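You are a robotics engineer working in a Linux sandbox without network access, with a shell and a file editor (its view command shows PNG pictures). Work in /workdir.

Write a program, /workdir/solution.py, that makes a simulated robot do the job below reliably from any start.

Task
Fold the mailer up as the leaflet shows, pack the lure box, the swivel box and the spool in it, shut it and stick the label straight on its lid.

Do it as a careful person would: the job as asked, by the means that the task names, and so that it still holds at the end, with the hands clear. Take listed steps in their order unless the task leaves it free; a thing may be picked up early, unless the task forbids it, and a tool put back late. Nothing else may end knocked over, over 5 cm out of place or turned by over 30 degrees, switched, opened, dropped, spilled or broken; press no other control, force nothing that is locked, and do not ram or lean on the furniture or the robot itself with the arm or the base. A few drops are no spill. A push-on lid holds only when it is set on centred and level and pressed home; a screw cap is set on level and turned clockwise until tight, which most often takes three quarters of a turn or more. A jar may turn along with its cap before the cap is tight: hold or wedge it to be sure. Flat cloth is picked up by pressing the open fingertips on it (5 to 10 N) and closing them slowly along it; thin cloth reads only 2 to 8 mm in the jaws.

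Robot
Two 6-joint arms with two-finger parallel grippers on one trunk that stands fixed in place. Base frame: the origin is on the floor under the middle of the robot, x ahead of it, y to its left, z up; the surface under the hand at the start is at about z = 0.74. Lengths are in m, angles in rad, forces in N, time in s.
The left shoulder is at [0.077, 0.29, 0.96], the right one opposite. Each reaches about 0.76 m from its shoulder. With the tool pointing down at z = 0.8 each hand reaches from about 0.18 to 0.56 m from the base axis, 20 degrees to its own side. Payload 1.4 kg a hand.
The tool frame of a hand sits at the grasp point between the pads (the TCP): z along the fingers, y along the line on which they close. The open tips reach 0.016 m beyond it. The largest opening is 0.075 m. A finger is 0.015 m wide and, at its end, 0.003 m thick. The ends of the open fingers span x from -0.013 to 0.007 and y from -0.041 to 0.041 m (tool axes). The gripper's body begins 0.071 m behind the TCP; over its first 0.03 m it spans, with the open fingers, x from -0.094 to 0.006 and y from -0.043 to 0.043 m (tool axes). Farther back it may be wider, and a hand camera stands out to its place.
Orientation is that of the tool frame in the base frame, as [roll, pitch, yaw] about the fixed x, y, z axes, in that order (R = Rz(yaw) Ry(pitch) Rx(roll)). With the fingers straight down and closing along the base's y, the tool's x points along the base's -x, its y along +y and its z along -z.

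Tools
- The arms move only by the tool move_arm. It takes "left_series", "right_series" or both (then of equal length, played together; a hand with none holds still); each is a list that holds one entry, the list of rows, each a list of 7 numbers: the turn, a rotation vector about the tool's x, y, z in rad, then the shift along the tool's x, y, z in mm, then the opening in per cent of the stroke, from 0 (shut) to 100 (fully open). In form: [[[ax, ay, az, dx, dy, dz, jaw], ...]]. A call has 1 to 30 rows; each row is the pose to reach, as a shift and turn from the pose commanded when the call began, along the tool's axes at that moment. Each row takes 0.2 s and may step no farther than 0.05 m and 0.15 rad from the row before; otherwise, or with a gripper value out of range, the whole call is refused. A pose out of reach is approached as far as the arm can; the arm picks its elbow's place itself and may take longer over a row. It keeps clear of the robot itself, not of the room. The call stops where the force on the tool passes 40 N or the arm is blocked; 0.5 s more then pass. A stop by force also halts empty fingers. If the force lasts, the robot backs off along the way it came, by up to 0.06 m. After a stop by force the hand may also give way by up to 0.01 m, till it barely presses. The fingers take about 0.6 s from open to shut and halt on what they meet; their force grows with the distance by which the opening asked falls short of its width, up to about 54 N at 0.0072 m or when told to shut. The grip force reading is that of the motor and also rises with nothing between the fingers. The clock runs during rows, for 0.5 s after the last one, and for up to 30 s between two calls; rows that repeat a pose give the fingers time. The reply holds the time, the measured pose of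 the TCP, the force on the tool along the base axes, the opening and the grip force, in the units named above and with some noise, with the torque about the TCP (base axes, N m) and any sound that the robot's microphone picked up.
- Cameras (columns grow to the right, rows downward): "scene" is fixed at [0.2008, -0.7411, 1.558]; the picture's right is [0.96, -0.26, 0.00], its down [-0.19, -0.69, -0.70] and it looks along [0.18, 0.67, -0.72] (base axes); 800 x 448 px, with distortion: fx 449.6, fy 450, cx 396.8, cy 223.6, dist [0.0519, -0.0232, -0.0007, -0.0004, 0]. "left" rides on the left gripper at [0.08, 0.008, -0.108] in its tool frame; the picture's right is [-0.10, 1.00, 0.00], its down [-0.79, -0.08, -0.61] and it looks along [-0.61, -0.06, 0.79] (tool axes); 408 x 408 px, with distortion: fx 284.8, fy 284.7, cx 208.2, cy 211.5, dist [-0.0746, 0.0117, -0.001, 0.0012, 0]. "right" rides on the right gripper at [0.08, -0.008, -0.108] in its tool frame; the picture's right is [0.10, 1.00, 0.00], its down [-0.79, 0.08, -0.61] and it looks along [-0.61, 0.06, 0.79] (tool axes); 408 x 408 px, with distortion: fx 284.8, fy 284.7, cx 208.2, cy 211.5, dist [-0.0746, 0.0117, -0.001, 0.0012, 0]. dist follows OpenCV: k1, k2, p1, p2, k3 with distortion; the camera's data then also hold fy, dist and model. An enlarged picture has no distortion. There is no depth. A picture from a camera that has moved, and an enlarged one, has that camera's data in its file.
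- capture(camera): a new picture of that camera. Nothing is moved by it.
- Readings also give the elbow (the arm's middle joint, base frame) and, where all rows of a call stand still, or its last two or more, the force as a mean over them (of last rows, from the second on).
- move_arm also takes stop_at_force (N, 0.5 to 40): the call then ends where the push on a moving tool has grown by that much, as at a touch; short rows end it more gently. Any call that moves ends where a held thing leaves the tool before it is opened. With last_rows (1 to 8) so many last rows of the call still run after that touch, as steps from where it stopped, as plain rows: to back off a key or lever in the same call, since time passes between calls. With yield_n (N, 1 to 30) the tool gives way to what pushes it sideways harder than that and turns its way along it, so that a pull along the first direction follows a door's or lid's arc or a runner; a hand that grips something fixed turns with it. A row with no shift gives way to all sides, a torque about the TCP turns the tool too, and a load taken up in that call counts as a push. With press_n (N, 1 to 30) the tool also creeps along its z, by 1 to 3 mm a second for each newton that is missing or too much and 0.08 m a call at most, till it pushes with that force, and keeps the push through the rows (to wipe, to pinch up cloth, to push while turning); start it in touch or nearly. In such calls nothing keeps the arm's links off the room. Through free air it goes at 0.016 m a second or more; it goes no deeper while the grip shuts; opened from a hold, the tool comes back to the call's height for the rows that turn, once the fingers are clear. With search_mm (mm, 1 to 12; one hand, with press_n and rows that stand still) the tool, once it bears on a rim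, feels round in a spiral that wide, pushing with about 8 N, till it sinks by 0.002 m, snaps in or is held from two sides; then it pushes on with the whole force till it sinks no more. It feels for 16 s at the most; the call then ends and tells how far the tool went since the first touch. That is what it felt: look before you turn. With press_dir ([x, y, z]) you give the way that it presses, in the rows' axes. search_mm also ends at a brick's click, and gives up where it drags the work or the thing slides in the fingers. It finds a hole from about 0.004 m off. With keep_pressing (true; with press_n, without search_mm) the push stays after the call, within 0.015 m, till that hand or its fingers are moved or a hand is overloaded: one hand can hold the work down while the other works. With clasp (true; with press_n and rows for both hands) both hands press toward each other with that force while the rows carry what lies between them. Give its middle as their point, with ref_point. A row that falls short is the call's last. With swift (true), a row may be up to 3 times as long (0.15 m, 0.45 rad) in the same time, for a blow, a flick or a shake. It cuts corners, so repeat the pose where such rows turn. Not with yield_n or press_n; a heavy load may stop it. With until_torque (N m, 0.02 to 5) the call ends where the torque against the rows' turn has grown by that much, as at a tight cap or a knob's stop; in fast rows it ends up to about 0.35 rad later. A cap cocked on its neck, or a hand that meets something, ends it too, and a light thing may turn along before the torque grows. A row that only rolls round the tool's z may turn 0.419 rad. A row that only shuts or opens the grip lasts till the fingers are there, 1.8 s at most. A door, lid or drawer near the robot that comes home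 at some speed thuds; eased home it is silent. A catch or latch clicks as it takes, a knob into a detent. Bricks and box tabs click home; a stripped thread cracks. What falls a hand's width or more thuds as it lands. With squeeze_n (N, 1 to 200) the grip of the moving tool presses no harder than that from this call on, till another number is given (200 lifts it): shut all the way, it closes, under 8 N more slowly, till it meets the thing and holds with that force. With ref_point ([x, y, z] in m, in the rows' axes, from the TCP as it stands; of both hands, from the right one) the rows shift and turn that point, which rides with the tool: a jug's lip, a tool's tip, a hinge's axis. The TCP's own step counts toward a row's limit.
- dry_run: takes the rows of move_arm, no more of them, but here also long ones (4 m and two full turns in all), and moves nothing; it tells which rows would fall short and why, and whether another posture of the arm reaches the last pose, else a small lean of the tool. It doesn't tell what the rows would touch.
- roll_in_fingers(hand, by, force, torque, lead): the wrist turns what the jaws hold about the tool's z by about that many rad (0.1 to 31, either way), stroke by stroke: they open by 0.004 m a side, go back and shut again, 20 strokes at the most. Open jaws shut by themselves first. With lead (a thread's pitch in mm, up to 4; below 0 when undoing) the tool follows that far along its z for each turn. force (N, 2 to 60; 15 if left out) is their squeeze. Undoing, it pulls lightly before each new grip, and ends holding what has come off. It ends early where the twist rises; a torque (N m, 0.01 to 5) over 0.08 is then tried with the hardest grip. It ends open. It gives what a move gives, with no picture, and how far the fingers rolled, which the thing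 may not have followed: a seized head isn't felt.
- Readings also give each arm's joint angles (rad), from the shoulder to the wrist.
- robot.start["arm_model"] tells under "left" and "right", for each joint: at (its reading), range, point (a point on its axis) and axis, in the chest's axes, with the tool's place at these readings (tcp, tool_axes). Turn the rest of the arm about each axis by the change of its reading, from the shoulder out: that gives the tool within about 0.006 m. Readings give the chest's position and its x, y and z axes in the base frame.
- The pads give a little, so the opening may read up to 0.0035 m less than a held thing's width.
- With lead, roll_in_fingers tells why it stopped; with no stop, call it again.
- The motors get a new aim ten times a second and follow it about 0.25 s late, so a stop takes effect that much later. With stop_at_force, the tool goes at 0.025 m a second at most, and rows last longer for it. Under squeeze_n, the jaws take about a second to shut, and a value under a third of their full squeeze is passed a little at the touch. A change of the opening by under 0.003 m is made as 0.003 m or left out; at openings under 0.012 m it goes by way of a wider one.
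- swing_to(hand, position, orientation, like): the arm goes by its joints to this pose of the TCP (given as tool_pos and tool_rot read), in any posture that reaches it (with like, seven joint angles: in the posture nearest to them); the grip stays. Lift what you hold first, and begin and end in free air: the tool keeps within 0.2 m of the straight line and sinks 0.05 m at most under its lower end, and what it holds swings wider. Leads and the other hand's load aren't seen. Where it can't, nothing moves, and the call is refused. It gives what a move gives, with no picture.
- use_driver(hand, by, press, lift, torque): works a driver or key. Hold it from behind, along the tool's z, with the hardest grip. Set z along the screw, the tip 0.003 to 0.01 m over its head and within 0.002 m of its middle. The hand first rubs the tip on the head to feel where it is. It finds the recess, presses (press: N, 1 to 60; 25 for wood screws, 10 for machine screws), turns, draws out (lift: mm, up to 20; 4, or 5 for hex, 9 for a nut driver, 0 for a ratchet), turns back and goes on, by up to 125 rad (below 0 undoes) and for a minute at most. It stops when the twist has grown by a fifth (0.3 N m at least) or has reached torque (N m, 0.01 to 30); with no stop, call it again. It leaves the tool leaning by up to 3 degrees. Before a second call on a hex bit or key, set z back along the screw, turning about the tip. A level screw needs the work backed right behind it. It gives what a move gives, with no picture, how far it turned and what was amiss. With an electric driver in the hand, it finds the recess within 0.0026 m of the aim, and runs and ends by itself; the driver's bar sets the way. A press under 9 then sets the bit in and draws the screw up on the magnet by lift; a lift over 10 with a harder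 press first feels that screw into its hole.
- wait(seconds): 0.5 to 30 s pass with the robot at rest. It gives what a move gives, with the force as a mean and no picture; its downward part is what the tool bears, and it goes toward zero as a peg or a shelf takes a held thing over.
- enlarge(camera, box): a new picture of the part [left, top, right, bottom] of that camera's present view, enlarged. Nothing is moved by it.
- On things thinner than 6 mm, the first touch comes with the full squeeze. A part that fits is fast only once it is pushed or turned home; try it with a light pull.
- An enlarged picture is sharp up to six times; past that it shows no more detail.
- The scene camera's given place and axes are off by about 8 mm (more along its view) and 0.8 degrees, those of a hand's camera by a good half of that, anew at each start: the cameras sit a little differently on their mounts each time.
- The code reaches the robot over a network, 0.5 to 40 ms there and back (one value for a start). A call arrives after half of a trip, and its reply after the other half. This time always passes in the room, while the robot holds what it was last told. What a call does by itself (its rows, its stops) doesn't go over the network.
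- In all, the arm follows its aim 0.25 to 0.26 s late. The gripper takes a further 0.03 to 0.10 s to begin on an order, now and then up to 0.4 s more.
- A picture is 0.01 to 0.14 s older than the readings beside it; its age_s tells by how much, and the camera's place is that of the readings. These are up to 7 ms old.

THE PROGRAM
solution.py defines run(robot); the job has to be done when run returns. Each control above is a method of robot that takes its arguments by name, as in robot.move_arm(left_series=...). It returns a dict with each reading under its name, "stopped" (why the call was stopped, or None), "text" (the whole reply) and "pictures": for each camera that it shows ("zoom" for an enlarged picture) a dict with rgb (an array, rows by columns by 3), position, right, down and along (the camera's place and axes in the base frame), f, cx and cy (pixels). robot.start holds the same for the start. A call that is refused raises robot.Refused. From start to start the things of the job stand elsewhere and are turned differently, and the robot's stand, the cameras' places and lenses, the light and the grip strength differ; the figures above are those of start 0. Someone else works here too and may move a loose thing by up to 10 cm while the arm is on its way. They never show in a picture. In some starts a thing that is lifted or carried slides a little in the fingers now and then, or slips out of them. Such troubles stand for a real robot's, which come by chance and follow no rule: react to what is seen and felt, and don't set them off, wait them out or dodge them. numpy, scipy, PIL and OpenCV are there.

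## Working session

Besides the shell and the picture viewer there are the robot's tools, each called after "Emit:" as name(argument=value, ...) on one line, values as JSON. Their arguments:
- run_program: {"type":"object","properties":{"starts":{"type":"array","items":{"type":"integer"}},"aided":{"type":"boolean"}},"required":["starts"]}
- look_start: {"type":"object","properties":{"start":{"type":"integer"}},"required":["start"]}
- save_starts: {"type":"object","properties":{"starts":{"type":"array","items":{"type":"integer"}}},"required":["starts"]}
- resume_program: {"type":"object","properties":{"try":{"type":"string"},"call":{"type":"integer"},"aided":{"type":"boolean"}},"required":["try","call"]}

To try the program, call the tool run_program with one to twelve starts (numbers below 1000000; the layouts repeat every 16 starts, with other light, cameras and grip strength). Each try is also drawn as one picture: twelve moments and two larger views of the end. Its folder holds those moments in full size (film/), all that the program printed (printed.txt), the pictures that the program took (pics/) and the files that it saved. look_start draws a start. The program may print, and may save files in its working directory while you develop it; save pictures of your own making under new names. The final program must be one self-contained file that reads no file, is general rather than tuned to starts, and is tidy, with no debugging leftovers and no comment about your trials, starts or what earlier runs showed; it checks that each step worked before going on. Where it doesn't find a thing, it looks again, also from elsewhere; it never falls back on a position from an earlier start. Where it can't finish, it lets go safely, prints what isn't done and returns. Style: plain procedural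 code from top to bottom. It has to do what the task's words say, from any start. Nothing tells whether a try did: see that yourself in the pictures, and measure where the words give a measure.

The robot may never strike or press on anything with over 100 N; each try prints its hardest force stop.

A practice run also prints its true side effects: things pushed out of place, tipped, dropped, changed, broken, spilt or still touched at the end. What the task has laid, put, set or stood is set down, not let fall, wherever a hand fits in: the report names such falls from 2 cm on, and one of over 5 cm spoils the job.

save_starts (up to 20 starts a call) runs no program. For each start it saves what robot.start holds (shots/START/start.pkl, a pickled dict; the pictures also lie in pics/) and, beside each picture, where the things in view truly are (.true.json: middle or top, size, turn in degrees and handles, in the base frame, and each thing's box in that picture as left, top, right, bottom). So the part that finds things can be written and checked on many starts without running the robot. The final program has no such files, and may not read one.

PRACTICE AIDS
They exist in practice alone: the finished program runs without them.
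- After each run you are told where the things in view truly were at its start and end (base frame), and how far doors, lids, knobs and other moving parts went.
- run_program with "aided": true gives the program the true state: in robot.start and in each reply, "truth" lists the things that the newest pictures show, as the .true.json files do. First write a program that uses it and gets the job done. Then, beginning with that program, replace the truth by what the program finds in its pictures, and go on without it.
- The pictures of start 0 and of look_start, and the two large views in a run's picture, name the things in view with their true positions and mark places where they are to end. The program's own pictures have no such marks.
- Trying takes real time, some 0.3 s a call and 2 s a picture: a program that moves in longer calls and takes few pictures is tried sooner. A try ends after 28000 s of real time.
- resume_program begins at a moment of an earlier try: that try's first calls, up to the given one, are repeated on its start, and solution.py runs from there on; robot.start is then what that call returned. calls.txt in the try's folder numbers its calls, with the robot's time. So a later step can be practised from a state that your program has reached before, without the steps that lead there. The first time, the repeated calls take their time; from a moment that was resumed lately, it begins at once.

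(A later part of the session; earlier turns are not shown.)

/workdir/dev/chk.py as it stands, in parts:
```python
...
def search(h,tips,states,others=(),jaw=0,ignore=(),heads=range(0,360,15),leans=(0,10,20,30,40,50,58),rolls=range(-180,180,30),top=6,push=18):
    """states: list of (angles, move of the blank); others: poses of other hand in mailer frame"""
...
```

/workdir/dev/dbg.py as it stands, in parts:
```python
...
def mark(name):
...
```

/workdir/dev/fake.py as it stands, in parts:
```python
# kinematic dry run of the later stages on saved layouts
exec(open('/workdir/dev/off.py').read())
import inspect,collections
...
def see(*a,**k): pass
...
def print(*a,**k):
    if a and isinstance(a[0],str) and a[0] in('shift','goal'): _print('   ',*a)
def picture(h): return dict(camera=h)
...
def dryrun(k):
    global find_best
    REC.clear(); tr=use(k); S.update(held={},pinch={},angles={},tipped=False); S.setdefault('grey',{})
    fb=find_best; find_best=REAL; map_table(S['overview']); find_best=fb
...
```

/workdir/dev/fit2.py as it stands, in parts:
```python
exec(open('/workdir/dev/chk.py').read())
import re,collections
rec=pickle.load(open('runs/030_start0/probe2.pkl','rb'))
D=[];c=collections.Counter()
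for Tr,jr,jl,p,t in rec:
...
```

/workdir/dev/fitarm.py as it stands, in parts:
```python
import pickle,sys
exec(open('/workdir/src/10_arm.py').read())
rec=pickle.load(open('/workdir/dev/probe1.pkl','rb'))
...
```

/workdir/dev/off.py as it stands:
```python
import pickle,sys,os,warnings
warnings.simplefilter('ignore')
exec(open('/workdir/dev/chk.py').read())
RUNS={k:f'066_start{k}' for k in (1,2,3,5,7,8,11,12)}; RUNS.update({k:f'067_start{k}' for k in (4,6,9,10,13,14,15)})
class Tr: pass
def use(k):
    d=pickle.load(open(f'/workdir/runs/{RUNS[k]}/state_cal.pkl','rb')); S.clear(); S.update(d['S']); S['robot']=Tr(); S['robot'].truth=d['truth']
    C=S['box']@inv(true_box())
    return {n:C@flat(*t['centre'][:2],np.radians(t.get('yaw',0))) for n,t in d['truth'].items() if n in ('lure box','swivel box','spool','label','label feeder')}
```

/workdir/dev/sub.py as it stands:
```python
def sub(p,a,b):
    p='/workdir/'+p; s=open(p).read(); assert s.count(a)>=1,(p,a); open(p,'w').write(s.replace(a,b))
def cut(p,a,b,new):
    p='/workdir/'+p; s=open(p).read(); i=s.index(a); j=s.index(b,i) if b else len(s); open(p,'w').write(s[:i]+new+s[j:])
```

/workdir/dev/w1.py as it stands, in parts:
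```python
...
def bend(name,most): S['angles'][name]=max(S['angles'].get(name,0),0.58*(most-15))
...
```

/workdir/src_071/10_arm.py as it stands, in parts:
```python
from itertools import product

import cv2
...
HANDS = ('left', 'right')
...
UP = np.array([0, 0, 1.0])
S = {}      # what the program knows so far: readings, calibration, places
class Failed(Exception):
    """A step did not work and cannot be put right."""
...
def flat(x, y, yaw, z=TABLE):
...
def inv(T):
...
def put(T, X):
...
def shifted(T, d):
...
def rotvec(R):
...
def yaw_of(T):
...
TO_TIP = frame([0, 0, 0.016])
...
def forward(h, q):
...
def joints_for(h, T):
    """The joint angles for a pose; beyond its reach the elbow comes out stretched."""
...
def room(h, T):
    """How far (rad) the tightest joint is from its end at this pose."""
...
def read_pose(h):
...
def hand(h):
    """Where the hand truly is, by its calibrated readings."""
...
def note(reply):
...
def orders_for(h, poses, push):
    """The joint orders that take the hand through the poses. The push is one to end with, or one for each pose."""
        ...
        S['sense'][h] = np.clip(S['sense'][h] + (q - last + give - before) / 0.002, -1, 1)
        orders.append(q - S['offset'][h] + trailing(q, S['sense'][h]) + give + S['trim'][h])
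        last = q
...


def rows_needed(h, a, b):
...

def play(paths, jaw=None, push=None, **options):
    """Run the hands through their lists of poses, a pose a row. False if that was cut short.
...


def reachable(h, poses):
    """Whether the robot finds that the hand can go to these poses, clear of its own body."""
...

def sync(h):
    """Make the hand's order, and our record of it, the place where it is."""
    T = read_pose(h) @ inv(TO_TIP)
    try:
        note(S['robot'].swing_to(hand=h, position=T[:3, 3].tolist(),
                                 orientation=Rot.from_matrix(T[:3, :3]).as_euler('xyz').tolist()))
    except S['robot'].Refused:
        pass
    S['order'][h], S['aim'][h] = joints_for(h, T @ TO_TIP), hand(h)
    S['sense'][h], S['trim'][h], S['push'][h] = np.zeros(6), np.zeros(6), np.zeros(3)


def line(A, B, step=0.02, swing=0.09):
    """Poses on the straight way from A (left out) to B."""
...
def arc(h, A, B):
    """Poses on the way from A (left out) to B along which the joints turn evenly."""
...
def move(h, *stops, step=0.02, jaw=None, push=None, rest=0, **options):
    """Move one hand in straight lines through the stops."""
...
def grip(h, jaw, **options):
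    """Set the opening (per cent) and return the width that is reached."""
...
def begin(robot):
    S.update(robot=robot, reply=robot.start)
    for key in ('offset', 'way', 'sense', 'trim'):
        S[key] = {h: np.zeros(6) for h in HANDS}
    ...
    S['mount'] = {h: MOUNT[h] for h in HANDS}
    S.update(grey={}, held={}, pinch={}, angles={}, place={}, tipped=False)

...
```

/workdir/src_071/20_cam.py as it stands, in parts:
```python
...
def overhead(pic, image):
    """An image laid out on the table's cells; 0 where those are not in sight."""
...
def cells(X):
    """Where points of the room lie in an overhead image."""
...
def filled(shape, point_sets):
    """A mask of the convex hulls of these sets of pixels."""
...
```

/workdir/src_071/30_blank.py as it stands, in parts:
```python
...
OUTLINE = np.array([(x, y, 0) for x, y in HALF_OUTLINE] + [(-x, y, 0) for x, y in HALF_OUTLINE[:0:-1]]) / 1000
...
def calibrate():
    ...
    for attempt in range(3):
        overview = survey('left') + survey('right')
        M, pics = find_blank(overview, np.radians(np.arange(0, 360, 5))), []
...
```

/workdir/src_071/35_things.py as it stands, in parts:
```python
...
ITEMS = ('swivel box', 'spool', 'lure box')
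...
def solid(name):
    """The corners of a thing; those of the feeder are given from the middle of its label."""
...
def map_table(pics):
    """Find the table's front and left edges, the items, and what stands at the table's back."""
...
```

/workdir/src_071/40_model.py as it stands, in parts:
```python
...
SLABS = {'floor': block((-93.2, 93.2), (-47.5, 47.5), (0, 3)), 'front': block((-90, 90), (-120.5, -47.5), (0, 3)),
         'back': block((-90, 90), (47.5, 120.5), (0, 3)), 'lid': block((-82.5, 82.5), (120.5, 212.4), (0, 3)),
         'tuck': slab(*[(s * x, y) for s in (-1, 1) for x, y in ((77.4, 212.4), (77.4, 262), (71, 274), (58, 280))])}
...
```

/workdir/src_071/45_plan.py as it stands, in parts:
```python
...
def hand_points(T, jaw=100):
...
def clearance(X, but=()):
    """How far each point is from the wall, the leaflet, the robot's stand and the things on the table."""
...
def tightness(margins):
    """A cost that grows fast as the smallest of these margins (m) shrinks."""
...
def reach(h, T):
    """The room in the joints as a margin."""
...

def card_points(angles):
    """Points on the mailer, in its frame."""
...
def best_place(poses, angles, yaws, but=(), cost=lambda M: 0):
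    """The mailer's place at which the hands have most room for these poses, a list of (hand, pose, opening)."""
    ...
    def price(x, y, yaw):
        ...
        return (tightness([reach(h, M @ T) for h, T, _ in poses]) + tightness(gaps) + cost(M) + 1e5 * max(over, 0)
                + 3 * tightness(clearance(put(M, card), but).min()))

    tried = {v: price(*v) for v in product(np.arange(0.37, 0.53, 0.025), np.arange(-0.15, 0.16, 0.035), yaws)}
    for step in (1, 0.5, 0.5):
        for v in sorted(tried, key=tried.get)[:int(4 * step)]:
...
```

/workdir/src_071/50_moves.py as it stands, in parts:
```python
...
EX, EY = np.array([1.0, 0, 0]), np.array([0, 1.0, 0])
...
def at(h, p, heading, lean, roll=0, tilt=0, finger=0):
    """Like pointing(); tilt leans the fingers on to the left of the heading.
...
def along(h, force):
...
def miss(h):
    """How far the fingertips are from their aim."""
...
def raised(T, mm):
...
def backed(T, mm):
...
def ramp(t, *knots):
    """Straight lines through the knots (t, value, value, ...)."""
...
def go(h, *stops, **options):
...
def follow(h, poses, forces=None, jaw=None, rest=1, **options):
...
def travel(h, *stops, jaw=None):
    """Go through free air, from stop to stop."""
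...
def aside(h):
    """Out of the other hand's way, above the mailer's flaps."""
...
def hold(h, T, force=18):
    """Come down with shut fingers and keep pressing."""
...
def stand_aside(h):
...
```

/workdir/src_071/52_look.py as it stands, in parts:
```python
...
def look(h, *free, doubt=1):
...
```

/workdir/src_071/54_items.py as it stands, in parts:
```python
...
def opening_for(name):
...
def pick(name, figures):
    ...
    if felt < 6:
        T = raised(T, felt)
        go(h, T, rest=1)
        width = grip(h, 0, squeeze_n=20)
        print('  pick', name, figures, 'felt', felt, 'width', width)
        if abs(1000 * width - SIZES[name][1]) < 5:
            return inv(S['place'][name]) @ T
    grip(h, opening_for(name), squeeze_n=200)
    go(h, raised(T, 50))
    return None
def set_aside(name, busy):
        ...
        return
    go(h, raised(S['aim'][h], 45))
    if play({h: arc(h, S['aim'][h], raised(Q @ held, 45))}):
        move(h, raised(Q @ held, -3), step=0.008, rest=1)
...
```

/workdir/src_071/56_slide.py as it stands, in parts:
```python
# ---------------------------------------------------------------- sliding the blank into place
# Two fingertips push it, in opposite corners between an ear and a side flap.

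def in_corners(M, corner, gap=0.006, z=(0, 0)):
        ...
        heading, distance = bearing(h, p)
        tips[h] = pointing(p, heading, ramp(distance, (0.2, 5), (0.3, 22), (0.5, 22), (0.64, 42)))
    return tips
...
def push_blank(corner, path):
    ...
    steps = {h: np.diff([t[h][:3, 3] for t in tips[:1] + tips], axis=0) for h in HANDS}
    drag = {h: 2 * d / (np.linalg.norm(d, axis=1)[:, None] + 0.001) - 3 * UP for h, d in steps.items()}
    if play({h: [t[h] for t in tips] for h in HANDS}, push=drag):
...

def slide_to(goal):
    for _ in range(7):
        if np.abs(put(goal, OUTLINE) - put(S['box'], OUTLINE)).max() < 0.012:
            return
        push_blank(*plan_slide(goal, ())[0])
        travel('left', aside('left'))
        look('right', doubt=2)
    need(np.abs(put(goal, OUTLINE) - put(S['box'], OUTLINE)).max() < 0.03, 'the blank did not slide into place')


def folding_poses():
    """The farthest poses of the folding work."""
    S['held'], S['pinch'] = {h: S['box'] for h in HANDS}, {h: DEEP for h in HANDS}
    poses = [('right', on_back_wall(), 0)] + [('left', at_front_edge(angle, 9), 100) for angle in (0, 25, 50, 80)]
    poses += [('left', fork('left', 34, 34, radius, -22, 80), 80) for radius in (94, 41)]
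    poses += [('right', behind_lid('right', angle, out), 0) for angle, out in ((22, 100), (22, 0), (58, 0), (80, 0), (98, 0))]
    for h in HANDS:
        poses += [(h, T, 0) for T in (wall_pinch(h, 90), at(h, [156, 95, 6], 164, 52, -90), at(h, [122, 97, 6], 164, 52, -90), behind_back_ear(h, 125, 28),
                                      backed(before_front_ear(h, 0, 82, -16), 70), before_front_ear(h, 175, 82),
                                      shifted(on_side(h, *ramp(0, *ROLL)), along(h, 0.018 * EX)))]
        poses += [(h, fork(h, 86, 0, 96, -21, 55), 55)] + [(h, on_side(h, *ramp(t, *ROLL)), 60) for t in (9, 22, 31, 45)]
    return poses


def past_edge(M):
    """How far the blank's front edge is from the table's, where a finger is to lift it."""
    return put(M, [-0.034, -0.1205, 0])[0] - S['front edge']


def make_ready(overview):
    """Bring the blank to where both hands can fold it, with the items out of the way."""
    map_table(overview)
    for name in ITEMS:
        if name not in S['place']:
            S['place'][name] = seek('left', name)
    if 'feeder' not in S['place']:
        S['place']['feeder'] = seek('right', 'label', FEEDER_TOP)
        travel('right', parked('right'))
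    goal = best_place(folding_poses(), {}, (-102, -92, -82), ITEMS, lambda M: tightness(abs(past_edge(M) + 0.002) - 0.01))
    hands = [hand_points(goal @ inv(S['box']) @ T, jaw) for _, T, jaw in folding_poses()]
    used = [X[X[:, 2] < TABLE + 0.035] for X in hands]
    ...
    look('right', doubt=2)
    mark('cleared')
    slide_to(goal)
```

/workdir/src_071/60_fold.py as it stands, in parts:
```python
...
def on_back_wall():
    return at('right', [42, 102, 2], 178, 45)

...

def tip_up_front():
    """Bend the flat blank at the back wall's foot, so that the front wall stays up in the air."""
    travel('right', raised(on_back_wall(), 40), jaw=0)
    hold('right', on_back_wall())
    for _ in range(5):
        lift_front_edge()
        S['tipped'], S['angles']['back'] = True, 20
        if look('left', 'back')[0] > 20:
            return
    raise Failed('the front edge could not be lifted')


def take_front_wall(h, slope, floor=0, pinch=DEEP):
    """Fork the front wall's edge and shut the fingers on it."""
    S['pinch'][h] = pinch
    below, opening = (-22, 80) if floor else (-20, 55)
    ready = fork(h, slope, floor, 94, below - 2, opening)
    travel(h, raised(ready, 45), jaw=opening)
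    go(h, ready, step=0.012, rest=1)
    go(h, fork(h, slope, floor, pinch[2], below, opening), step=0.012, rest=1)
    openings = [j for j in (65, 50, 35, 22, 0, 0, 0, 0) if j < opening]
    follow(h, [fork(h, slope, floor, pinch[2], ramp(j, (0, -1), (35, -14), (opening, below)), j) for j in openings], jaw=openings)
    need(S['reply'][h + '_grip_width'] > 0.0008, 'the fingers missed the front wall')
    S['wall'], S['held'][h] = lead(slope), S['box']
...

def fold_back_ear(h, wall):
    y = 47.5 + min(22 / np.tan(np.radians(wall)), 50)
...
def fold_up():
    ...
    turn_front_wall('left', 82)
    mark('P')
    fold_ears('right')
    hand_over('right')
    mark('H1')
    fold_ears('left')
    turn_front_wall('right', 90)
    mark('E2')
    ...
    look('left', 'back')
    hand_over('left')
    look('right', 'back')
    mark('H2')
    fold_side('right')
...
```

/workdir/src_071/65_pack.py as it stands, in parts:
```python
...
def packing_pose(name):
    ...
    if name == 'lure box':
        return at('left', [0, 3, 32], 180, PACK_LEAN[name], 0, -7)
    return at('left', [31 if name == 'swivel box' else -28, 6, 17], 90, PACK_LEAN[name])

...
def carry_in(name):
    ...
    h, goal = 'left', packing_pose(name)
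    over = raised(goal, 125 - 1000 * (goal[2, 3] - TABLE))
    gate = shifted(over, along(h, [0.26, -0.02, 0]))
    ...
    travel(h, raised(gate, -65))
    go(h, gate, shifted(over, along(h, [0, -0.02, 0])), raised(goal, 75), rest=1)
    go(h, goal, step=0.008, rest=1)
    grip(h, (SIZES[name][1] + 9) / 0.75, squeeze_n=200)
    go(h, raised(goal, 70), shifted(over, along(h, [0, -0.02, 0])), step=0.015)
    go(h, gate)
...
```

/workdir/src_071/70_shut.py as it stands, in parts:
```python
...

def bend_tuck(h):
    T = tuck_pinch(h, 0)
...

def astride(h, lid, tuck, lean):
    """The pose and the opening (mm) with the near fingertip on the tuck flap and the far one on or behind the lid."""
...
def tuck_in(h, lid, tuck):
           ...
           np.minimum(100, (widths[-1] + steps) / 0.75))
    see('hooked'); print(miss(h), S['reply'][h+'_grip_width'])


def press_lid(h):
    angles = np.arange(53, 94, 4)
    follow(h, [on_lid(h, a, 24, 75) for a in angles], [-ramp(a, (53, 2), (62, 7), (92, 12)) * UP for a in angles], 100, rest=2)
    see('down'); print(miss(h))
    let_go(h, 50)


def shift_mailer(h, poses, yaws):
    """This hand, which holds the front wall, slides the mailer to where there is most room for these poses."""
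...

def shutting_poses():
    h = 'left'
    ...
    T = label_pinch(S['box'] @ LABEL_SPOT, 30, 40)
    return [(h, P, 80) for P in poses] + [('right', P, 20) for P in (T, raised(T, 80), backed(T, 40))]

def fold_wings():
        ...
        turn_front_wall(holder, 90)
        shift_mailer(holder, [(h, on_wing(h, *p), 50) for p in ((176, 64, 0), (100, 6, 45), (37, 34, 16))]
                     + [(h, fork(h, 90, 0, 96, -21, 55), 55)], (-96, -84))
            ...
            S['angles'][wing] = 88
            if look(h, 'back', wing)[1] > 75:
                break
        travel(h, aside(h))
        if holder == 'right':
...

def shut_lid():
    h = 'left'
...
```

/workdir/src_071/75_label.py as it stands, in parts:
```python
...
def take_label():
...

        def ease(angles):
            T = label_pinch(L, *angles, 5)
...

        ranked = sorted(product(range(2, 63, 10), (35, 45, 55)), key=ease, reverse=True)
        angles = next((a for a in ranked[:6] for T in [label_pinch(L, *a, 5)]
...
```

```bash
cd /workdir && cat > /tmp/ed.py <<'E'
exec(open('/workdir/dev/sub.py').read())
sub('src/10_arm.py','from itertools import product\n','import re\nfrom itertools import product\n')
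cut('src/10_arm.py','def play(paths','def reachable','''def send(stops, **options):
    """Send the hands through a list of joint orders with openings. Returns what is left of it after a stop."""
    rows, last = [], S['order']
    for stop in stops:
        n = max(rows_needed(h, last[h], q) for h, (q, _) in stop.items())
        rows += [{h: (last[h] + (q - last[h]) * i / n, opening) for h, (q, opening) in stop.items()} for i in range(1, n + 1)]
        last = {h: q for h, (q, _) in stop.items()}
    for first in range(0, len(rows), 30):
        series, part = {}, rows[first:first + 30]
        for h in last:
            start = TO_TIP @ inv(forward(h, S['order'][h]))
            steps = [(start @ forward(h, row[h][0]) @ inv(TO_TIP), row[h][1]) for row in part]
            series[h + '_series'] = [[[*map(float, rotvec(D)), *map(float, 1000 * D[:3, 3]), float(opening)]
                                      for D, opening in steps]]
            S['order'][h] = part[-1][h][0]
        note(S['robot'].move_arm(**series, **options))
        if S['reply']['stopped'] or 'out of reach' in S['reply']['text']:
            row = re.search(r'row (\\d+)', S['reply']['stopped'] or '')
            return rows[first + (max(int(row[1]) - 2, 0) if row else 0):]
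    return []


def play(paths, jaw=None, push=None, **options):
    """Run the hands through their lists of poses, a pose a row. False if that was cut short.
    A hand's opening (per cent) and push are one for all poses or one for each."""
    count = max(len(p) for p in paths.values())
    jaws = {h: np.ravel((jaw or {}).get(h, S['jaw'][h])).tolist() for h in paths}
    S['jaw'].update({h: j[-1] for h, j in jaws.items()})
    orders = {h: orders_for(h, (list(p) + [p[-1]] * count)[:count], np.array((push or {}).get(h, S['push'][h]), float))
              for h, p in paths.items()}
    stops = [{h: (orders[h][k], jaws[h][min(k, len(jaws[h]) - 1)]) for h in paths} for k in range(count)]
    idle = {h: (S['order'][h], S['jaw'][h]) for h in HANDS if h not in paths}
    for _ in range(5):
        stops = send(stops, **options)
        if not stops:
            return True
        # A stop takes both hands' orders back. Card that only brushed past open fingers is no reason to give up.
        cause = S['reply']['stopped'] or ''
        for h in HANDS:
            sync(h)
        if idle:
            send([idle] * 2)
        if 'left the tool' not in cause or any(h + ' hand' in cause and not opening for h, (_, opening) in {**idle, **stops[0]}.items()):
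            break
    for h in paths:
        S['aim'][h], S['sense'][h], S['push'][h] = hand(h), np.zeros(6), np.zeros(3)
    return False


''')
cut('src/10_arm.py','def sync(h)','def line(','''def sync(h):
    """Make the hand's order, and our record of it, the place where it is."""
    T = read_pose(h) @ inv(TO_TIP)
    try:
        note(S['robot'].swing_to(hand=h, position=T[:3, 3].tolist(), like=list(S['reply'][h + '_joint angles']),
                                 orientation=Rot.from_matrix(T[:3, :3]).as_euler('xyz').tolist()))
    except S['robot'].Refused:
        pass
    S['order'][h] = joints_for(h, T @ TO_TIP)


''')
sub('src/10_arm.py'," + give + S['trim'][h])"," + give)")
sub('src/10_arm.py',"('offset', 'way', 'sense', 'trim')","('offset', 'way', 'sense')")
sub('src/10_arm.py',"held={}, pinch={}, angles","held={}, pinch={h: DEEP for h in HANDS}, angles")

# planning
sub('src/45_plan.py','def card_points(angles):','''def ease(poses):
    """The least margin at these poses, a list of (hand, pose, opening)."""
    return min(min(reach(h, T), clearance(hand_points(T, jaw)).min()) for h, T, jaw in poses)


def card_points(angles):''')
sub('src/75_label.py','def ease(angles)','def merit(angles)'); sub('src/75_label.py','key=ease','key=merit')

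# slide
sub('src/56_slide.py',"ramp(distance, (0.2, 5), (0.3, 22), (0.5, 22), (0.64, 42))","ramp(distance, (0.25, -3), (0.46, 0), (0.52, 12), (0.64, 40))")
sub('src/56_slide.py',"# Two fingertips push it, in opposite corners between an ear and a side flap.","# Two fingertips push it, in opposite corners between an ear and a side flap.\n# They stand as upright as they can: leaning ones jam on the table.")
cut('src/56_slide.py',"    drag = {h:","def slide_to",'''    drag = {h: [*(2 * d / (np.linalg.norm(d, axis=1)[:, None] + 0.001) - 2.5 * UP)] for h, d in steps.items()}
    if play({h: [t[h] for t in tips + tips[-1:] * 3] for h in HANDS}, push={h: drag[h] + [-UP, -0.5 * UP] for h in HANDS}):
        print('  touch', z * 1000, [miss(h) for h in HANDS])
        S['box'] = path[-1]
        apart = in_corners(path[-1], corner, 0.008, z + 0.002)
        play({h: line(S['aim'][h], apart[h], 0.01) + [apart[h]] for h in HANDS}, push={h: np.zeros(3) for h in HANDS})
    play({h: line(S['aim'][h], raised(S['aim'][h], 60)) for h in HANDS})


''')
cut('src/56_slide.py',"def slide_to","def past_edge",'''def slide_to(goal):
    """Slide the blank near enough to the goal for its front wall to be lifted and taken."""
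    for stroke in range(8):
        error = np.abs(put(goal, OUTLINE) - put(S['box'], OUTLINE)).max()
        print('  slide', round(error * 1000), round(1000 * ease(front_poses())), round(1000 * past_edge(S['box'])))
        if error < 0.008 + 0.002 * stroke or (error < 0.035 + 0.004 * stroke and ease(front_poses()) > 0.01 - 0.001 * stroke
                                              and abs(past_edge(S['box']) + 0.002) > 0.01):
            return
        push_blank(*plan_slide(goal, ())[0])
        travel('left', aside('left'))
        look('right', doubt=2)
    raise Failed('the blank did not slide into place')


def front_poses():
    """The farthest poses of lifting and taking the front wall."""
    return ([('right', on_back_wall(), 0)] + [('left', at_front_edge(angle, 9), 100) for angle in (0, 25, 50, 80)]
            + [('left', fork('left', 34, 34, radius, -22, 80), 80) for radius in (94, 41)])


def taking_poses(h):
    return [(h, fork(h, 86, 0, 96, -21, 55), 55), (h, fork(h, 90, 0, 41, 0, 0), 0)]


def ear_poses(h):
    return [(h, T, 0) for T in (at(h, [156, 100, 6], 164, 52, -90), at(h, [122, 100, 6], 164, 52, -90), behind_back_ear(h, 125, 28),
                                backed(before_front_ear(h, 0, 82, -16), 70), before_front_ear(h, 175, 82))]


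def side_poses(h):
    return ([(h, shifted(on_side(h, *ramp(0, *ROLL)), along(h, 0.018 * EX)), 0)]
            + [(h, on_side(h, *ramp(t, *ROLL)), 60) for t in (9, 22, 31, 45)])


def back_poses():
    return [('right', behind_lid('right', angle, out), 0) for angle, out in ((22, 100), (22, 0), (58, 0), (80, 0), (98, 0))]


def folding_poses():
    return front_poses() + back_poses() + [pose for h in HANDS for pose in taking_poses(h) + ear_poses(h) + side_poses(h)]


''')
sub('src/56_slide.py',"    slide_to(goal)\n","    S['station'] = goal\n")
sub('src/56_slide.py',"    mark('cleared')\n","")
sub('src/56_slide.py','"""Bring the blank to where both hands can fold it, with the items out of the way."""','"""Choose a place where both hands can fold the blank, and get the items out of the way."""')

# fold
sub('src/60_fold.py',"at('right', [42, 102, 2], 178, 45)","at('right', [42, 102, 2], 173, 41)")
cut('src/60_fold.py',"def tip_up_front","def take_front_wall",'''def tip_up_front():
    """Bend the flat blank at the back wall's foot, so that the front wall stays up in the air."""
    for _ in range(3):
        slide_to(S['station'])
        mark('slid')
        travel('right', raised(on_back_wall(), 40), jaw=0)
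        hold('right', on_back_wall())
        pressed = S['box']
        for _ in range(5):
            lift_front_edge()
            S['tipped'], S['angles'] = True, {'back': 20}
            if look('left', 'back')[0] > 20:
                return
            if np.abs(put(pressed, OUTLINE) - put(S['box'], OUTLINE)).max() > 0.025:
                break
        S['tipped'], S['angles'] = False, {}
        travel('left', aside('left'))
        stand_aside('right')
        look('right', doubt=2)
    raise Failed('the front edge could not be lifted')


''')
sub('src/60_fold.py',"def fold_back_ear(h, wall):",'''def shift_mailer(h, poses, yaws=(-102, -92, -82)):
    """This hand, which holds the front wall, slides the mailer to where there is most room for these poses."""
    grasp, here = inv(S['box']) @ S['aim'][h], put(S['box'], SLABS['floor'])
    poses = poses + [(h, S['aim'][h], 0), (h, backed(S['aim'][h], 55), 45)]
    card = card_points(S['angles'])

    def effort(M):
        halfway = (put(M, card) + put(S['box'], card)) / 2
        return 4 * np.linalg.norm(put(M, SLABS['floor']) - here, axis=1).max() + 2 * tightness(clearance(halfway).min())

    goal = best_place(poses, S['angles'], yaws, cost=effort)
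    print('shift', h, goal[:2, 3] * 1000, np.degrees(yaw_of(goal)), 'ease', round(1000 * ease(poses)), round(1000 * ease([(k, goal @ inv(S['box']) @ T, j) for k, T, j in poses])))
    if np.abs(put(goal, SLABS['floor']) - here).max() > 0.008:
        go(h, S['aim'][h], push=-2 * UP, rest=1)
        follow(h, [M @ grasp for M in line(S['box'], goal, 0.01, 0.05)])
        S['held'][h], S['box'] = goal @ inv(S['box']) @ S['held'][h], goal
        turn_front_wall(h, S['wall'])


def fold_back_ear(h, wall):''')
sub('src/60_fold.py',"""    mark('P')
    fold_ears('right')
    hand_over('right')
""","""    mark('P')
    shift_mailer('left', ear_poses('right') + taking_poses('right'))
    fold_ears('right')
    hand_over('right')
    shift_mailer('right', ear_poses('left') + side_poses('left') + taking_poses('left'))
""")
sub('src/60_fold.py',"""    hand_over('left')
    look('right', 'back')""","""    hand_over('left')
    shift_mailer('left', side_poses('right') + back_poses() + [('left', packing_pose(name), 60) for name in ITEMS])
    look('right', 'back')""")

# items
cut('src/54_items.py',"        T = raised(T, felt)\n","        print('  pick'",'''        T = raised(T, felt - 5)
        go(h, T, rest=1)
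        width = grip(h, 0, squeeze_n=28)
''')
sub('src/54_items.py',"'width', width)","'width', width, miss(h))")
cut('src/54_items.py',"    go(h, raised(S['aim'][h], 45))\n    if play","    grip(h, opening_for(name), squeeze_n=200)\n    go(h, raised(S['aim'][h], 50))",'''    if move(h, raised(S['aim'][h], 45)) and play({h: arc(h, S['aim'][h], raised(Q @ held, 40))}):
        move(h, raised(Q @ held, -5), step=0.008, rest=1)
    S['place'][name] = flat(*(S['aim'][h] @ inv(held))[:2, 3], yaw_of(Q))
''')
sub('src/65_pack.py',"[0, 3, 32]","[0, 3, 26]"); sub('src/65_pack.py',"6, 17], 90","6, 11], 90")
sub('src/65_pack.py',"over = raised(goal, 125 - ","over = raised(goal, 120 - ")
sub('src/65_pack.py',"raised(goal, 75), rest=1)","raised(goal, 80), rest=1)")
sub('src/65_pack.py',"go(h, raised(goal, 70), shifted","go(h, raised(goal, 75), shifted")

# shut
cut('src/70_shut.py',"def bend_tuck","def astride",'''def on_side_wall():
    return at('right', [89, -30, 78], 120, 55, -90)


def bend_tuck(h):
    """Pinch the tuck flap and bend it forward."""
    T = tuck_pinch(h, 0)
    travel(h, backed(T, 65), jaw=50)
    go(h, T, rest=1)
    go(h, T, jaw=0, rest=3)
    see('pinched', h); print(miss(h), S['reply'][h+'_grip_width'])
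    top = max(t for t in range(60, 84, 2) if t == 60 or room(h, tuck_pinch(h, t)) > 0.06)
    follow(h, [tuck_pinch(h, t) for t in np.linspace(0, top, 17)], np.linspace([0, 0, 0], [0, 1.5, 0], 4))
    see('tuck', h); print(top, miss(h))
    follow(h, [tuck_pinch(h, t) for t in np.linspace(top, 42, 6)], [0, 0, 0])
    go(h, S['aim'][h], jaw=40, rest=3)
    go(h, backed(S['aim'][h], 70))


''')
sub('src/70_shut.py',"""    see('hooked'); print(miss(h), S['reply'][h+'_grip_width'])
""","""    see('hooked'); print(miss(h), S['reply'][h+'_grip_width'])
    go(h, raised(backed(S['aim'][h], 30), 30))
""")
sub('src/70_shut.py',"    angles = np.arange(53, 94, 4)\n","    angles = np.arange(53, 94, 4)\n    travel(h, raised(on_lid(h, 50, 24, 75), 40), jaw=100)\n    go(h, on_lid(h, 50, 24, 75), step=0.012)\n")
cut('src/70_shut.py',"def shift_mailer","def shutting_poses","")
sub('src/70_shut.py',"for P in (T, raised(T, 80), backed(T, 40))]","for P in (T, raised(T, 80), backed(T, 40), on_side_wall())]")
sub('src/70_shut.py',"""            if look(h, 'back', wing)[1] > 75:
                break
""","""            if look(h, 'back', wing)[1] > 42:
                break
        else:
            raise Failed('a wing does not stay folded')
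        S['angles'][wing] = 87
""")
cut('src/70_shut.py',"def shut_lid",None,'''def prebend_tuck():
    """One hand holds the mailer down while the other gives the tuck flap its first bend."""
    look('right', 'lid', doubt=1.5)
    travel('right', raised(backed(on_side_wall(), 30), 25), jaw=0)
    hold('right', on_side_wall(), 12)
    see('held'); print(miss('right'))
    for _ in range(3):
        look('left', 'lid', 'tuck')
        if S['angles']['tuck'] > 22:
            stand_aside('right')
            return
        bend_tuck('left')
        S['angles'].update(lid=6, tuck=33)
    raise Failed('the tuck flap does not stay bent')


def shut_lid():
    h = 'left'
    S['angles'].update(lid=2, tuck=0)
    prebend_tuck()
    mark('T')
    for _ in range(4):
        tuck_in(h, *look(h, 'lid', 'tuck'))
        S['angles'].update(lid=50, tuck=100)
        if look(h, 'lid', 'tuck', doubt=1.5)[0] > 44:
            press_lid(h)
            S['angles'].update(lid=88, tuck=90)
            if look(h, 'lid', doubt=1.5)[0] > 83:
                S['angles'].update({'lid': 90, ('wing', -1): 90, ('wing', 1): 90})
                return
    raise Failed('the lid is not shut')
''')
E
python3 /tmp/ed.py && sed -i "s/'hold'/'hold'/" dev/fake.py && for k in "1 2 3 4 5 6 7" "8 9 10 11 12 13 14 15"; do timeout 500 python3 dev/fake.py $k > /tmp/f_${k:0:1}.txt 2>&1 & done; wait; cat /tmp/f_1.txt /tmp/f_8.txt | cut -c1-250
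```

```text
Traceback (most recent call last):
  File "/workdir/dev/fake.py", line 71, in <module>
    for k in map(int,sys.argv[1:]): dryrun(k)
                                    ~~~~~~^^^
  File "/workdir/dev/fake.py", line 62, in dryrun
    make_ready(None); fold_up()
    ~~~~~~~~~~^^^^^^
  File "<string>", line 139, in make_ready
  File "<string>", line 122, in folding_poses
  File "<string>", line 100, in front_poses
  File "<string>", line 21, in fork
KeyError: 'left'
Traceback (most recent call last):
  File "/workdir/dev/fake.py", line 71, in <module>
    for k in map(int,sys.argv[1:]): dryrun(k)
                                    ~~~~~~^^^
  File "/workdir/dev/fake.py", line 62, in dryrun
    make_ready(None); fold_up()
    ~~~~~~~~~~^^^^^^
  File "<string>", line 139, in make_ready
  File "<string>", line 122, in folding_poses
  File "<string>", line 100, in front_poses
  File "<string>", line 21, in fork
KeyError: 'left'
```

```bash
cd /workdir && sed -i "s/S.update(held={},pinch={},/S.update(held={},pinch={h:DEEP for h in HANDS},/" dev/fake.py && time (for k in "1 2 3 4 5 6 7" "8 9 10 11 12 13 14 15"; do timeout 500 python3 dev/fake.py $k > /tmp/f_${k:0:1}.txt 2>&1 & done; wait); cat /tmp/f_1.txt /tmp/f_8.txt | sed 's/\.0*[0-9]\{8,\}//; s/    shift//; s/ease/e/' | tr '\n' '|' | sed 's/    goal/\n goal/g' | cut -c1-600
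```

```text
 goal [407. -45.] -106.0 0 0.4600000000000011| left [407. -45.] -106.0 e 22 22| right [401. -45.] -106.0 e 22 27| left [407. -45.] -106.0 e 36 36| left [408. -37.] -104.0 e 23 30| right [408. -37.] -100.0 e -3 33| right [414. -45.] -84.0 e -33 16|1 rows 3470 pick.l cl=0; fold_wing.l room=(-3, 4); take_label.r cl=-66; stick_label.r cl=-14|
 goal [452.  95.] -92.0 0 0.5680000000000012| left [451.  76.] -90.0 e 28 30| right [445.  60.] -90.0 e 20 29| left [439.  76.] -90.0 e 12 29| left [439.  76.] -90.0 e 48 48| right [445.  71.] -84.0 e 6 32| right [476.  33.] -59 e -9 23|2 rows 3336 |
 goal [414.  60.] -100.0 0 0.5600000000000012| left [414.  60.] -100.0 e 35 35| right [414.  49.] -98.0 e 18 33| left [414.  52.] -96 e 21 28| left [414.  52.] -98.0 e 61 61| right [414.  44.] -86.0 e -15 32| right [451.  -2.] -68.0 e -14 22|3 rows 3668 |
 goal [445.  68.] -96 0.26597392522963176 0.6200000000000012| left [445.  68.] -96 e 37 37| right [445.  68.] -96 e 42 42| left [445.  68.] -96 e 28 28| left [445.  68.] -96 e 23 23| right [445.  68.] -86.0 e -33 32| right [457.  41.] -50.0 e -11 28|4 rows 3343 take_label.r cl=-6|
 goal [438. -37.] -100.0 0 0.4760000000000011| left [439. -37.] -100.0 e 39 38| right [438. -37.] -100.0 e 36 36| left [438. -37.] -100.0 e 47 47| left [438. -37.] -102.0 e 26 31| right [438. -37.] -98.0 e 19 40| right [439. -37.] -70.0 e -31 19|5 rows 3348 pick.l cl=0; push_blank.l ap=-66; push_blank.r ap=-73|
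 goal [464.  52.] -92.0 0 0.6040000000000012| left [464.  52.] -92.0 e 44 44| right [464.  52.] -92.0 e 33 33| left [464.  52.] -92.0 e 37 37| left [464.  52.] -92.0 e 58 58| right [464.  52.] -86.0 e -10 41| right [470.  33.] -66.0 e 12 23|6 rows 3330 take_label.r cl=-61; stick_label.r cl=-12|
 goal [457.  68.] -90.0 0 0.5280000000000011| left [370.  25.] -106.0 e 48 14| right [383.  17.] -106.0 e 31 35| left [376.  25.] -96 e -12 27| left [376.  25.] -96 e 23 23| right [376.  25.] -92.0 e 16 31| right [451. -18.] -64.0 e -29 24|7 rows 3601 push_blank.l ap=-33; push_blank.r ap=-33|
 goal [414.  33.] -98.0 0 0.5320000000000011| left [414.  33.] -104.0 e 24 28| right [408.  17.] -94.0 e 0 34| left [407.  25.] -90.0 e 5 27| left [407.  25.] -92.0 e 30 42| right [407.  25.] -90.0 e 33 33| right [451. -18.] -64.0 e -18 25|8 rows 3399 |
 goal [470.  60.] -92.0 0 0.6200000000000012| left [470.  60.] -92.0 e 47 47| right [470.  60.] -92.0 e 34 34| left [470.  60.] -92.0 e 45 45| left [470.  60.] -92.0 e 25 25| right [470.  60.] -86.0 e -9 41| right [477.  41.] -54.0 e 0 24|9 rows 3318 |
 goal [458. -45.] -96 0.26566043661152555 0.4840000000000011| left [458. -45.] -98.0 e 47 35| right [458. -45.] -96 e 29 29| left [458. -45.] -96 e 45 45| left [458. -45.] -96 e 23 23| right [458. -45.] -96 e 49 49| right [451. -29.] -62.0 e -34 28|10 rows 3290 lift_front_edge.l ap=-4; take_label.r cl=-46; stick_label.r cl=2|
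 goal [476.  68.] -92.0 0 0.5760000000000012| left [476.  68.] -92.0 e 19 19| right [470.  52.] -92.0 e 24 32| left [464.  60.] -92.0 e 26 28| left [464.  60.] -94.0 e 20 23| right [464.  60.] -86.0 e -8 39| right [470.  41.] -58 e 2 21|11 rows 3546 |
 goal [451.  76.] -94.0 0 0.6120000000000012| left [394.  98.] -106.0 e 4 18| right [389.  76.] -96 e -16 33| left [388.  87.] -80.0 e -15 25| left [383. 114.] -80.0 e 13 23| right [396. 103.] -76.0 e 7 32| right [452.  60.] -54.0 e -39 25|12 rows 3499 view.l room=(2, 4)|
 goal [438.   6.] -100.0 0 0.5560000000000012| left [439.   6.] -100.0 e 30 31| right [438.   6.] -100.0 e 34 34| left [439.   6.] -100.0 e 33 34| left [438.   9.] -100.0 e 23 23| right [438.   6.] -92.0 e -27 48| right [445. -10.] -72.0 e 3 21|13 rows 3229 take_label.r cl=-100; stick_label.r cl=-54|
 goal [420. -37.] -104.0 0 0.45600000000000107| left [420. -37.] -104.0 e 34 34| right [414. -45.] -104.0 e 28 39| left [414. -45.] -104.0 e 38 38| left [414. -45.] -104.0 e 34 34| right [414. -45.] -100.0 e -7 33| right [414. -45.] -84.0 e -37 18|14 rows 3448 fold_wing.l room=(-5, 4)|
 goal [445. -29.] -98.0 0 0.5040000000000011| left [445. -29.] -98.0 e 58 58| right [445. -29.] -98.0 e 29 29| left [445. -29.] -98.0 e 45 45| left [445. -29.] -98.0 e 50 50| right [445. -29.] -96 e 21 41| right [445. -26.] -70.0 e -35 23|15 rows 3181 take_label.r cl=-107; stick_label.r cl=-57|
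real	1m24.008s
user	2m25.816s
sys	0m0.763s
```

```bash
cd /workdir && cat > /tmp/ed.py <<'E'
exec(open('/workdir/dev/sub.py').read())
sub('src/60_fold.py',"return 4 * np.linalg.norm(put(M, SLABS['floor']) - here, axis=1).max() + 2 * tightness(clearance(halfway).min())","return 5 * np.linalg.norm(put(M, SLABS['floor']) - here, axis=1).max() + tightness(clearance(halfway).min() + 0.008)")
sub('src/45_plan.py',"+ 3 * tightness(clearance(put(M, card), but).min()))","+ 3 * tightness(clearance(put(M, card), but).min() + 0.005))")
sub('src/45_plan.py',"    tried = {v: price(*v) for v in product(np.arange(0.37, 0.53, 0.025), np.arange(-0.15, 0.16, 0.035), yaws)}\n",
"    here = (*S['box'][:2, 3], np.degrees(yaw_of(S['box'])))\n    tried = {v: price(*v) for v in [here, *product(np.arange(0.37, 0.53, 0.025), np.arange(-0.15, 0.16, 0.035), yaws)]}\n")
sub('src/70_shut.py',"((176, 64, 0), (100, 6, 45), (37, 34, 16))","((176, 64, 0), (100, 6, 45), (37, 34, 16), (62, -6, 60), (110, -16, 70))")
E
python3 /tmp/ed.py; time (for k in "1 5 7 8" "10 12 14"; do V=push_blank,fold_wing timeout 500 python3 dev/fake.py $k > /tmp/f_${k:0:2}.txt 2>&1 & done; wait) 2>&1 | tail -1; cat /tmp/f_1.txt "/tmp/f_10.txt" | sed 's/\.0*[0-9]\{8,\}//; s/    shift//; s/ease/e/' | tr '\n' '|' | sed 's/    goal/\n goal/g' | cut -c1-1100
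```

```text
bash: line 290: /tmp/f_${k:0:2}.txt: ambiguous redirect

 goal [407. -45.] -106.0 0 0.4600000000000011| left [407. -45.] -106.0 e 22 22| right [401. -45.] -106.0 e 22 27| left [407. -45.] -106.0 e 36 36| left [408. -37.] -104.0 e 23 30| right [408. -37.] -100.0 e -3 33| right [414. -45.] -84.0 e -33 16|1 rows 3470 pick.l cl=0; fold_wing.l room=(-3, 4); take_label.r cl=-66; stick_label.r cl=-14|
 goal [452.  95.] -92.0 0 0.5680000000000012| left [451.  76.] -90.0 e 28 30| right [445.  60.] -90.0 e 20 29| left [439.  76.] -90.0 e 12 29| left [439.  76.] -90.0 e 48 48| right [445.  71.] -84.0 e 6 32| right [476.  33.] -59 e -9 23|2 rows 3336 |
 goal [414.  60.] -100.0 0 0.5600000000000012| left [414.  60.] -100.0 e 35 35| right [414.  49.] -98.0 e 18 33| left [414.  52.] -96 e 21 28| left [414.  52.] -98.0 e 61 61| right [414.  44.] -86.0 e -15 32| right [451.  -2.] -68.0 e -14 22|3 rows 3668 |
 goal [445.  68.] -96 0.26597392522963176 0.6200000000000012| left [445.  68.] -96 e 37 37| right [445.  68.] -96 e 42 42| left [445.  68.] -96 e 28 28| left [445.  68.] -96 e 23 23| right [445.  68.] -86.0 e -33 32| right [457.  41.] -50.0 e -11 28|4 rows 3343 take_label.r cl=-6|
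 goal [438. -37.] -100.0 0 0.4760000000000011| left [439. -37.] -100.0 e 39 38| right [438. -37.] -100.0 e 36 36| left [438. -37.] -100.0 e 47 47| left [438. -37.] -102.0 e 26 31| right [438. -37.] -98.0 e 19 40| right [439. -37.] -70.0 e -31 19|5 rows 3348 pick.l cl=0; push_blank.l ap=-66; push_blank.r ap=-73|
 goal [464.  52.] -92.0 0 0.6040000000000012| left [464.  52.] -92.0 e 44 44| right [464.  52.] -92.0 e 33 33| left [464.  52.] -92.0 e 37 37| left [464.  52.] -92.0 e 58 58| right [464.  52.] -86.0 e -10 41| right [470.  33.] -66.0 e 12 23|6 rows 3330 take_label.r cl=-61; stick_label.r cl=-12|
 goal [457.  68.] -90.0 0 0.5280000000000011| left [370.  25.] -106.0 e 48 14| right [383.  17.] -106.0 e 31 35| left [376.  25.] -96 e -12 27| left [376.  25.] -96 e 23 23| right [376.  25.] -92.0 e 16 31| right [451. -18.] -64.0 e -29 24|7 rows 3601 push_blank.l ap=-33; push_blank.r ap=-33|
 goal [458. -37.] -96 0.26566043661152555 0.4840000000000011| left [458. -37.] -96 e 47 47| right [458. -37.] -96 e 29 29| left [458. -37.] -96 e 48 48| left [458. -37.] -96 e 26 26| right [458. -37.] -96 e 43 43| right [457. -29.] -59 e -34 28|10 rows 3293 lift_front_edge.l ap=0; take_label.r cl=-46; stick_label.r cl=2|
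 goal [451.  79.] -94.0 0 0.6120000000000012| left [419. 106.] -108.0 e 6 18| right [413.  76.] -98.0 e -37 27| left [389.  95.] -86.0 e -8 27| left [383. 111.] -86.0 e 15 23| right [388.  92.] -78.0 e -9 32| right [452.  52.] -58 e -40 22|12 rows 3499 view.l room=(2, 4)|
 goal [420. -37.] -104.0 0 0.45600000000000107| left [420. -37.] -104 e 34 34| right [414. -45.] -104 e 28 39| left [420. -37.] -104 e 38 38| left [420. -37.] -104 e 41 41| right [420. -37.] -98.0 e -22 41| right [420. -37.] -82.0 e -37 18|14 rows 3445 |
real	0m31.342s
user	0m30.425s
sys	0m0.233s
```

```bash
cd /workdir && cat > dev/fk.sh <<'E'
#!/bin/bash
# fk.sh "1 2 3" "4 5 6"
cd /workdir; i=0; for k in "$@"; do i=$((i+1)); timeout 500 python3 dev/fake.py $k > /tmp/fk$i.txt 2>&1 & done; wait
for j in $(seq $i); do cat /tmp/fk$j.txt; done | sed -E 's/([0-9]\.[0-9]{2})[0-9]{6,}/\1/g; s/    shift//; s/ease/e/' | tr '\n' '|' | sed 's/    goal/\n goal/g' | cut -c1-${W:-700}; echo
E
chmod +x dev/fk.sh; cat >> dev/fake.py <<'E'
E
sed -i "s/if a and isinstance(a\[0\],str) and a\[0\] in('shift','goal'): _print('   ',\*a)/if a and isinstance(a[0],str) and a[0] in('shift','goal')+tuple(os.environ.get('P','#').split(',')): _print('   ',*a, *([{n:(T[:2,3]*1000).round() for n,T in S['place'].items()}] if os.environ.get('I') else []))/" dev/fake.py; V=push_blank P='  slide' I=1 W=1800 dev/fk.sh "5 7" "12"
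```

```text
 goal [438. -37.] -100.0 0.21 0.47 {'swivel box': array([588., 132.]), 'spool': array([514., 299.]), 'lure box': array([408., 141.]), 'feeder': array([ 389., -539.])}|      slide 247 -33 96 {'swivel box': array([614., 300.]), 'spool': array([514., 299.]), 'lure box': array([334., 260.]), 'feeder': array([ 389., -539.])}|   push_blank l push_blank slide_to tip [277. -93. 752.] q [61. 61. 59. 56. 89. -1.] ap -64 -54 0 3 room 29 32 cl 75 75 [205. -15. 864.]|   push_blank r push_blank slide_to tip [ 569. -228.  752.] q [ 7. 67. 49. 53. 90.  0.] ap -78 -78 1 3 room 21 23 cl 135 135 [ 501. -263.  852.]|   push_blank l push_blank slide_to tip [277. -93. 735.] q [61. 63. 60. 54. 89. -1.] ap -56 -48 0 6 room 32 34 cl 75 75 [205. -15. 847.]|   push_blank r push_blank slide_to tip [ 569. -228.  735.] q [ 7. 68. 50. 51. 90.  0.] ap -62 -62 4 6 room 23 24 cl 135 135 [ 501. -263.  835.]|   push_blank l slide_to tip_up_front tip [413. 102. 735.] q [30. 53. 80. 44. 89. -1.] ap -51 128 0 28 room 28 44 cl 75 80 [430. 147. 813.]|   push_blank r slide_to tip_up_front tip [ 463. -176.  735.] q [16. 58. 72. 50. 90.  0.] ap -52 -52 23 28 room 24 38 cl 109 174 [ 522. -208.  861.]|      slide 0 34 111 {'swivel box': array([614., 300.]), 'spool': array([514., 299.]), 'lure box': array([334., 260.]), 'feeder': array([ 389., -539.])}| left [438. -37.] -100.00 e 39 39 {'swivel box': array([614., 300.]), 'spool': array([514., 299.]), 'lure box': array([334., 260.]), 'feeder': array([ 389., -539.])}| right [438. -37.] -100.00 e 36 36 {'swivel box': array([614., 300.]), 'spool': array([514., 299.]), 'lure box': array([334., 260.]), 'feeder': array([ 389., -539.])}| left [438. -37.] -100.00 e 47 47 {'swivel box': array([614., 300.]), 'spool': array([514., 299.]), 'lure box': array([334., 260.]),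 'feede
 goal [457.  68.] -90.0 0.21 0.52 {'swivel box': array([423., 257.]), 'spool': array([604., 328.]), 'lure box': array([326., 268.]), 'feeder': array([ 438., -428.])}|      slide 598 -108 439 {'swivel box': array([397., 400.]), 'spool': array([557., 420.]), 'lure box': array([326., 268.]), 'feeder': array([ 438., -428.])}|   push_blank l slide_to tip_up_front tip [256.  44. 737.] q [ 53.  40. 106.  33.  89.  -0.] ap -28 -24 0 3 room 53 55 cl 46 46 [176. 108. 852.]|   push_blank r slide_to tip_up_front tip [558. -57. 737.] q [24. 68. 50. 42. 89. -3.] ap -29 -26 0 3 room 25 25 cl 88 88 [598.  15. 844.]|   push_blank l slide_to tip_up_front tip [256.  44. 797.] q [ 53.  32. 103.  45.  89.  -0.] ap -20 -20 2 3 room 43 43 cl 46 46 [176. 108. 912.]|   push_blank r slide_to tip_up_front tip [558. -57. 797.] q [24. 64. 45. 52. 89. -3.] ap -14 -11 0 3 room 19 19 cl 88 88 [598.  15. 904.]|      slide 412 -155 214 {'swivel box': array([397., 400.]), 'spool': array([557., 420.]), 'lure box': array([326., 268.]), 'feeder': array([ 438., -428.])}|      slide 0 28 120 {'swivel box': array([397., 400.]), 'spool': array([557., 420.]), 'lure box': array([326., 268.]), 'feeder': array([ 438., -428.])}| left [389.  60.] -106.0 e 48 33 {'swivel box': array([397., 400.]), 'spool': array([557., 420.]), 'lure box': array([326., 268.]), 'feeder': array([ 438., -428.])}| right [389.  25.] -106.0 e 8 30 {'swivel box': array([397., 400.]), 'spool': array([557., 420.]), 'lure box': array([326., 268.]), 'feeder': array([ 438., -428.])}| left [388.  33.] -98.0 e -2 28 {'swivel box': array([397., 400.]), 'spool': array([557., 420.]), 'lure box': array([326., 268.]), 'feeder': array([ 438., -428.])}| left [388.  33.] -100.0 e 23 29 {'feeder': array([ 438., -428.])}| right [389.  33.] -90.0 e 5 34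 {'feed
 goal [451.  79.] -94.0 0.27 0.61 {'swivel box': array([519., 360.]), 'spool': array([346., 219.]), 'lure box': array([420., 340.]), 'feeder': array([ 486., -319.])}|      slide 233 34 66 {'swivel box': array([554., 420.]), 'spool': array([354., 440.]), 'lure box': array([474., 500.]), 'feeder': array([ 486., -319.])}|      slide 0 30 59 {'swivel box': array([554., 420.]), 'spool': array([354., 440.]), 'lure box': array([474., 500.]), 'feeder': array([ 486., -319.])}| left [419. 106.] -108.0 e 6 18 {'swivel box': array([554., 420.]), 'spool': array([354., 440.]), 'lure box': array([474., 500.]), 'feeder': array([ 486., -319.])}| right [413.  76.] -98.0 e -37 27 {'swivel box': array([554., 420.]), 'spool': array([354., 440.]), 'lure box': array([474., 500.]), 'feeder': array([ 486., -319.])}| left [389.  95.] -86.0 e -8 27 {'swivel box': array([554., 420.]), 'spool': array([354., 440.]), 'lure box': array([474., 500.]), 'feeder': array([ 486., -319.])}| left [383. 111.] -86.0 e 15 23 {'feeder': array([ 486., -319.])}| right [388.  92.] -78.0 e -9 32 {'feeder': array([ 486., -319.])}| right [452.  52.] -58.00 e -40 22 {'feeder': array([ 486., -319.])}|12 rows 3499 view.l room=(2, 4)|
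```

```bash
cd /workdir && cat > /tmp/a.py <<'E'
exec(open('/workdir/dev/off.py').read())
ims=[]
for k in (7,12,1,13):
    tr=use(k); S.update(held={},pinch={h:DEEP for h in HANDS},angles={},tipped=False); S.setdefault('grey',{})
    map_table(S['overview'])
    if 'feeder' not in S['place']: continue
    goal = best_place(folding_poses(), {}, (-102, -92, -82), ITEMS, lambda M: tightness(abs(past_edge(M) + 0.002) - 0.01))
    X=put(goal,card_points({})); c=clearance(X,ITEMS); print(k,goal[:2,3]*1000,np.degrees(yaw_of(goal)),'card',c.min()*1000,X[c.argmin()]*1000)
    P=[(h,goal@inv(S['box'])@T,j) for h,T,j in folding_poses()]
    print(sorted([(round(1000*clearance(hand_points(T,j),ITEMS).min()),i) for i,(h,T,j) in enumerate(P)])[:5],sorted([(round(1000*reach(h,T)),i) for i,(h,T,j) in enumerate(P)])[:5])
    st=np.array([np.stack([overhead(p,p['rgb'][...,c]) for c in range(3)],-1) for p in S['overview']]); im=np.uint8(np.ma.median(np.ma.masked_equal(st,0),0).filled(0))[...,::-1].copy()
    im=cv2.resize(im,None,fx=2,fy=2)
    cs,_=cv2.findContours(np.uint8(S['open']==0),cv2.RETR_LIST,1); cv2.drawContours(im,[c*2 for c in cs],-1,(0,0,255),1)
    cv2.polylines(im,[np.int32(2*cells(put(goal,OUTLINE)))],True,(255,0,0),1)
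    cv2.polylines(im,[cv2.convexHull(np.int32(2*cells(put(S['place']['feeder'],solid('feeder')))))],True,(0,255,0),1)
    ims.append(im[::-1,::-1][30:,60:-60])
cv2.imwrite('/tmp/m.png',np.vstack([np.hstack(ims[:2]),np.hstack(ims[2:4])]))
E
python3 /tmp/a.py
```

```text
7 [457.  68.] -90.0 card 0.0 [694. 145. 740.]
[(28, 5), (40, 14), (40, 15), (48, 26), (53, 31)] [(46, 5), (51, 10), (54, 9), (57, 0), (63, 6)]
12 [451.  79.] -94.0 card 12.750000692903996 [692.8 139.3 740. ]
[(6, 26), (7, 7), (15, 14), (18, 31), (19, 27)] [(43, 17), (45, 5), (48, 14), (63, 6), (65, 10)]
1 [402. -37.] -106.0 card 33.818408846855164 [675.1 -35.2 740. ]
[(17, 5), (24, 14), (29, 26), (36, 15), (38, 9)] [(46, 14), (56, 29), (58, 5), (60, 10), (62, 9)]
13 [432.  17.] -100.0 card 34.420937299728394 [708.8  43.3 740. ]
[(28, 5), (37, 26), (40, 7), (41, 31), (56, 9)] [(48, 14), (52, 5), (57, 10), (61, 9), (64, 17)]
```

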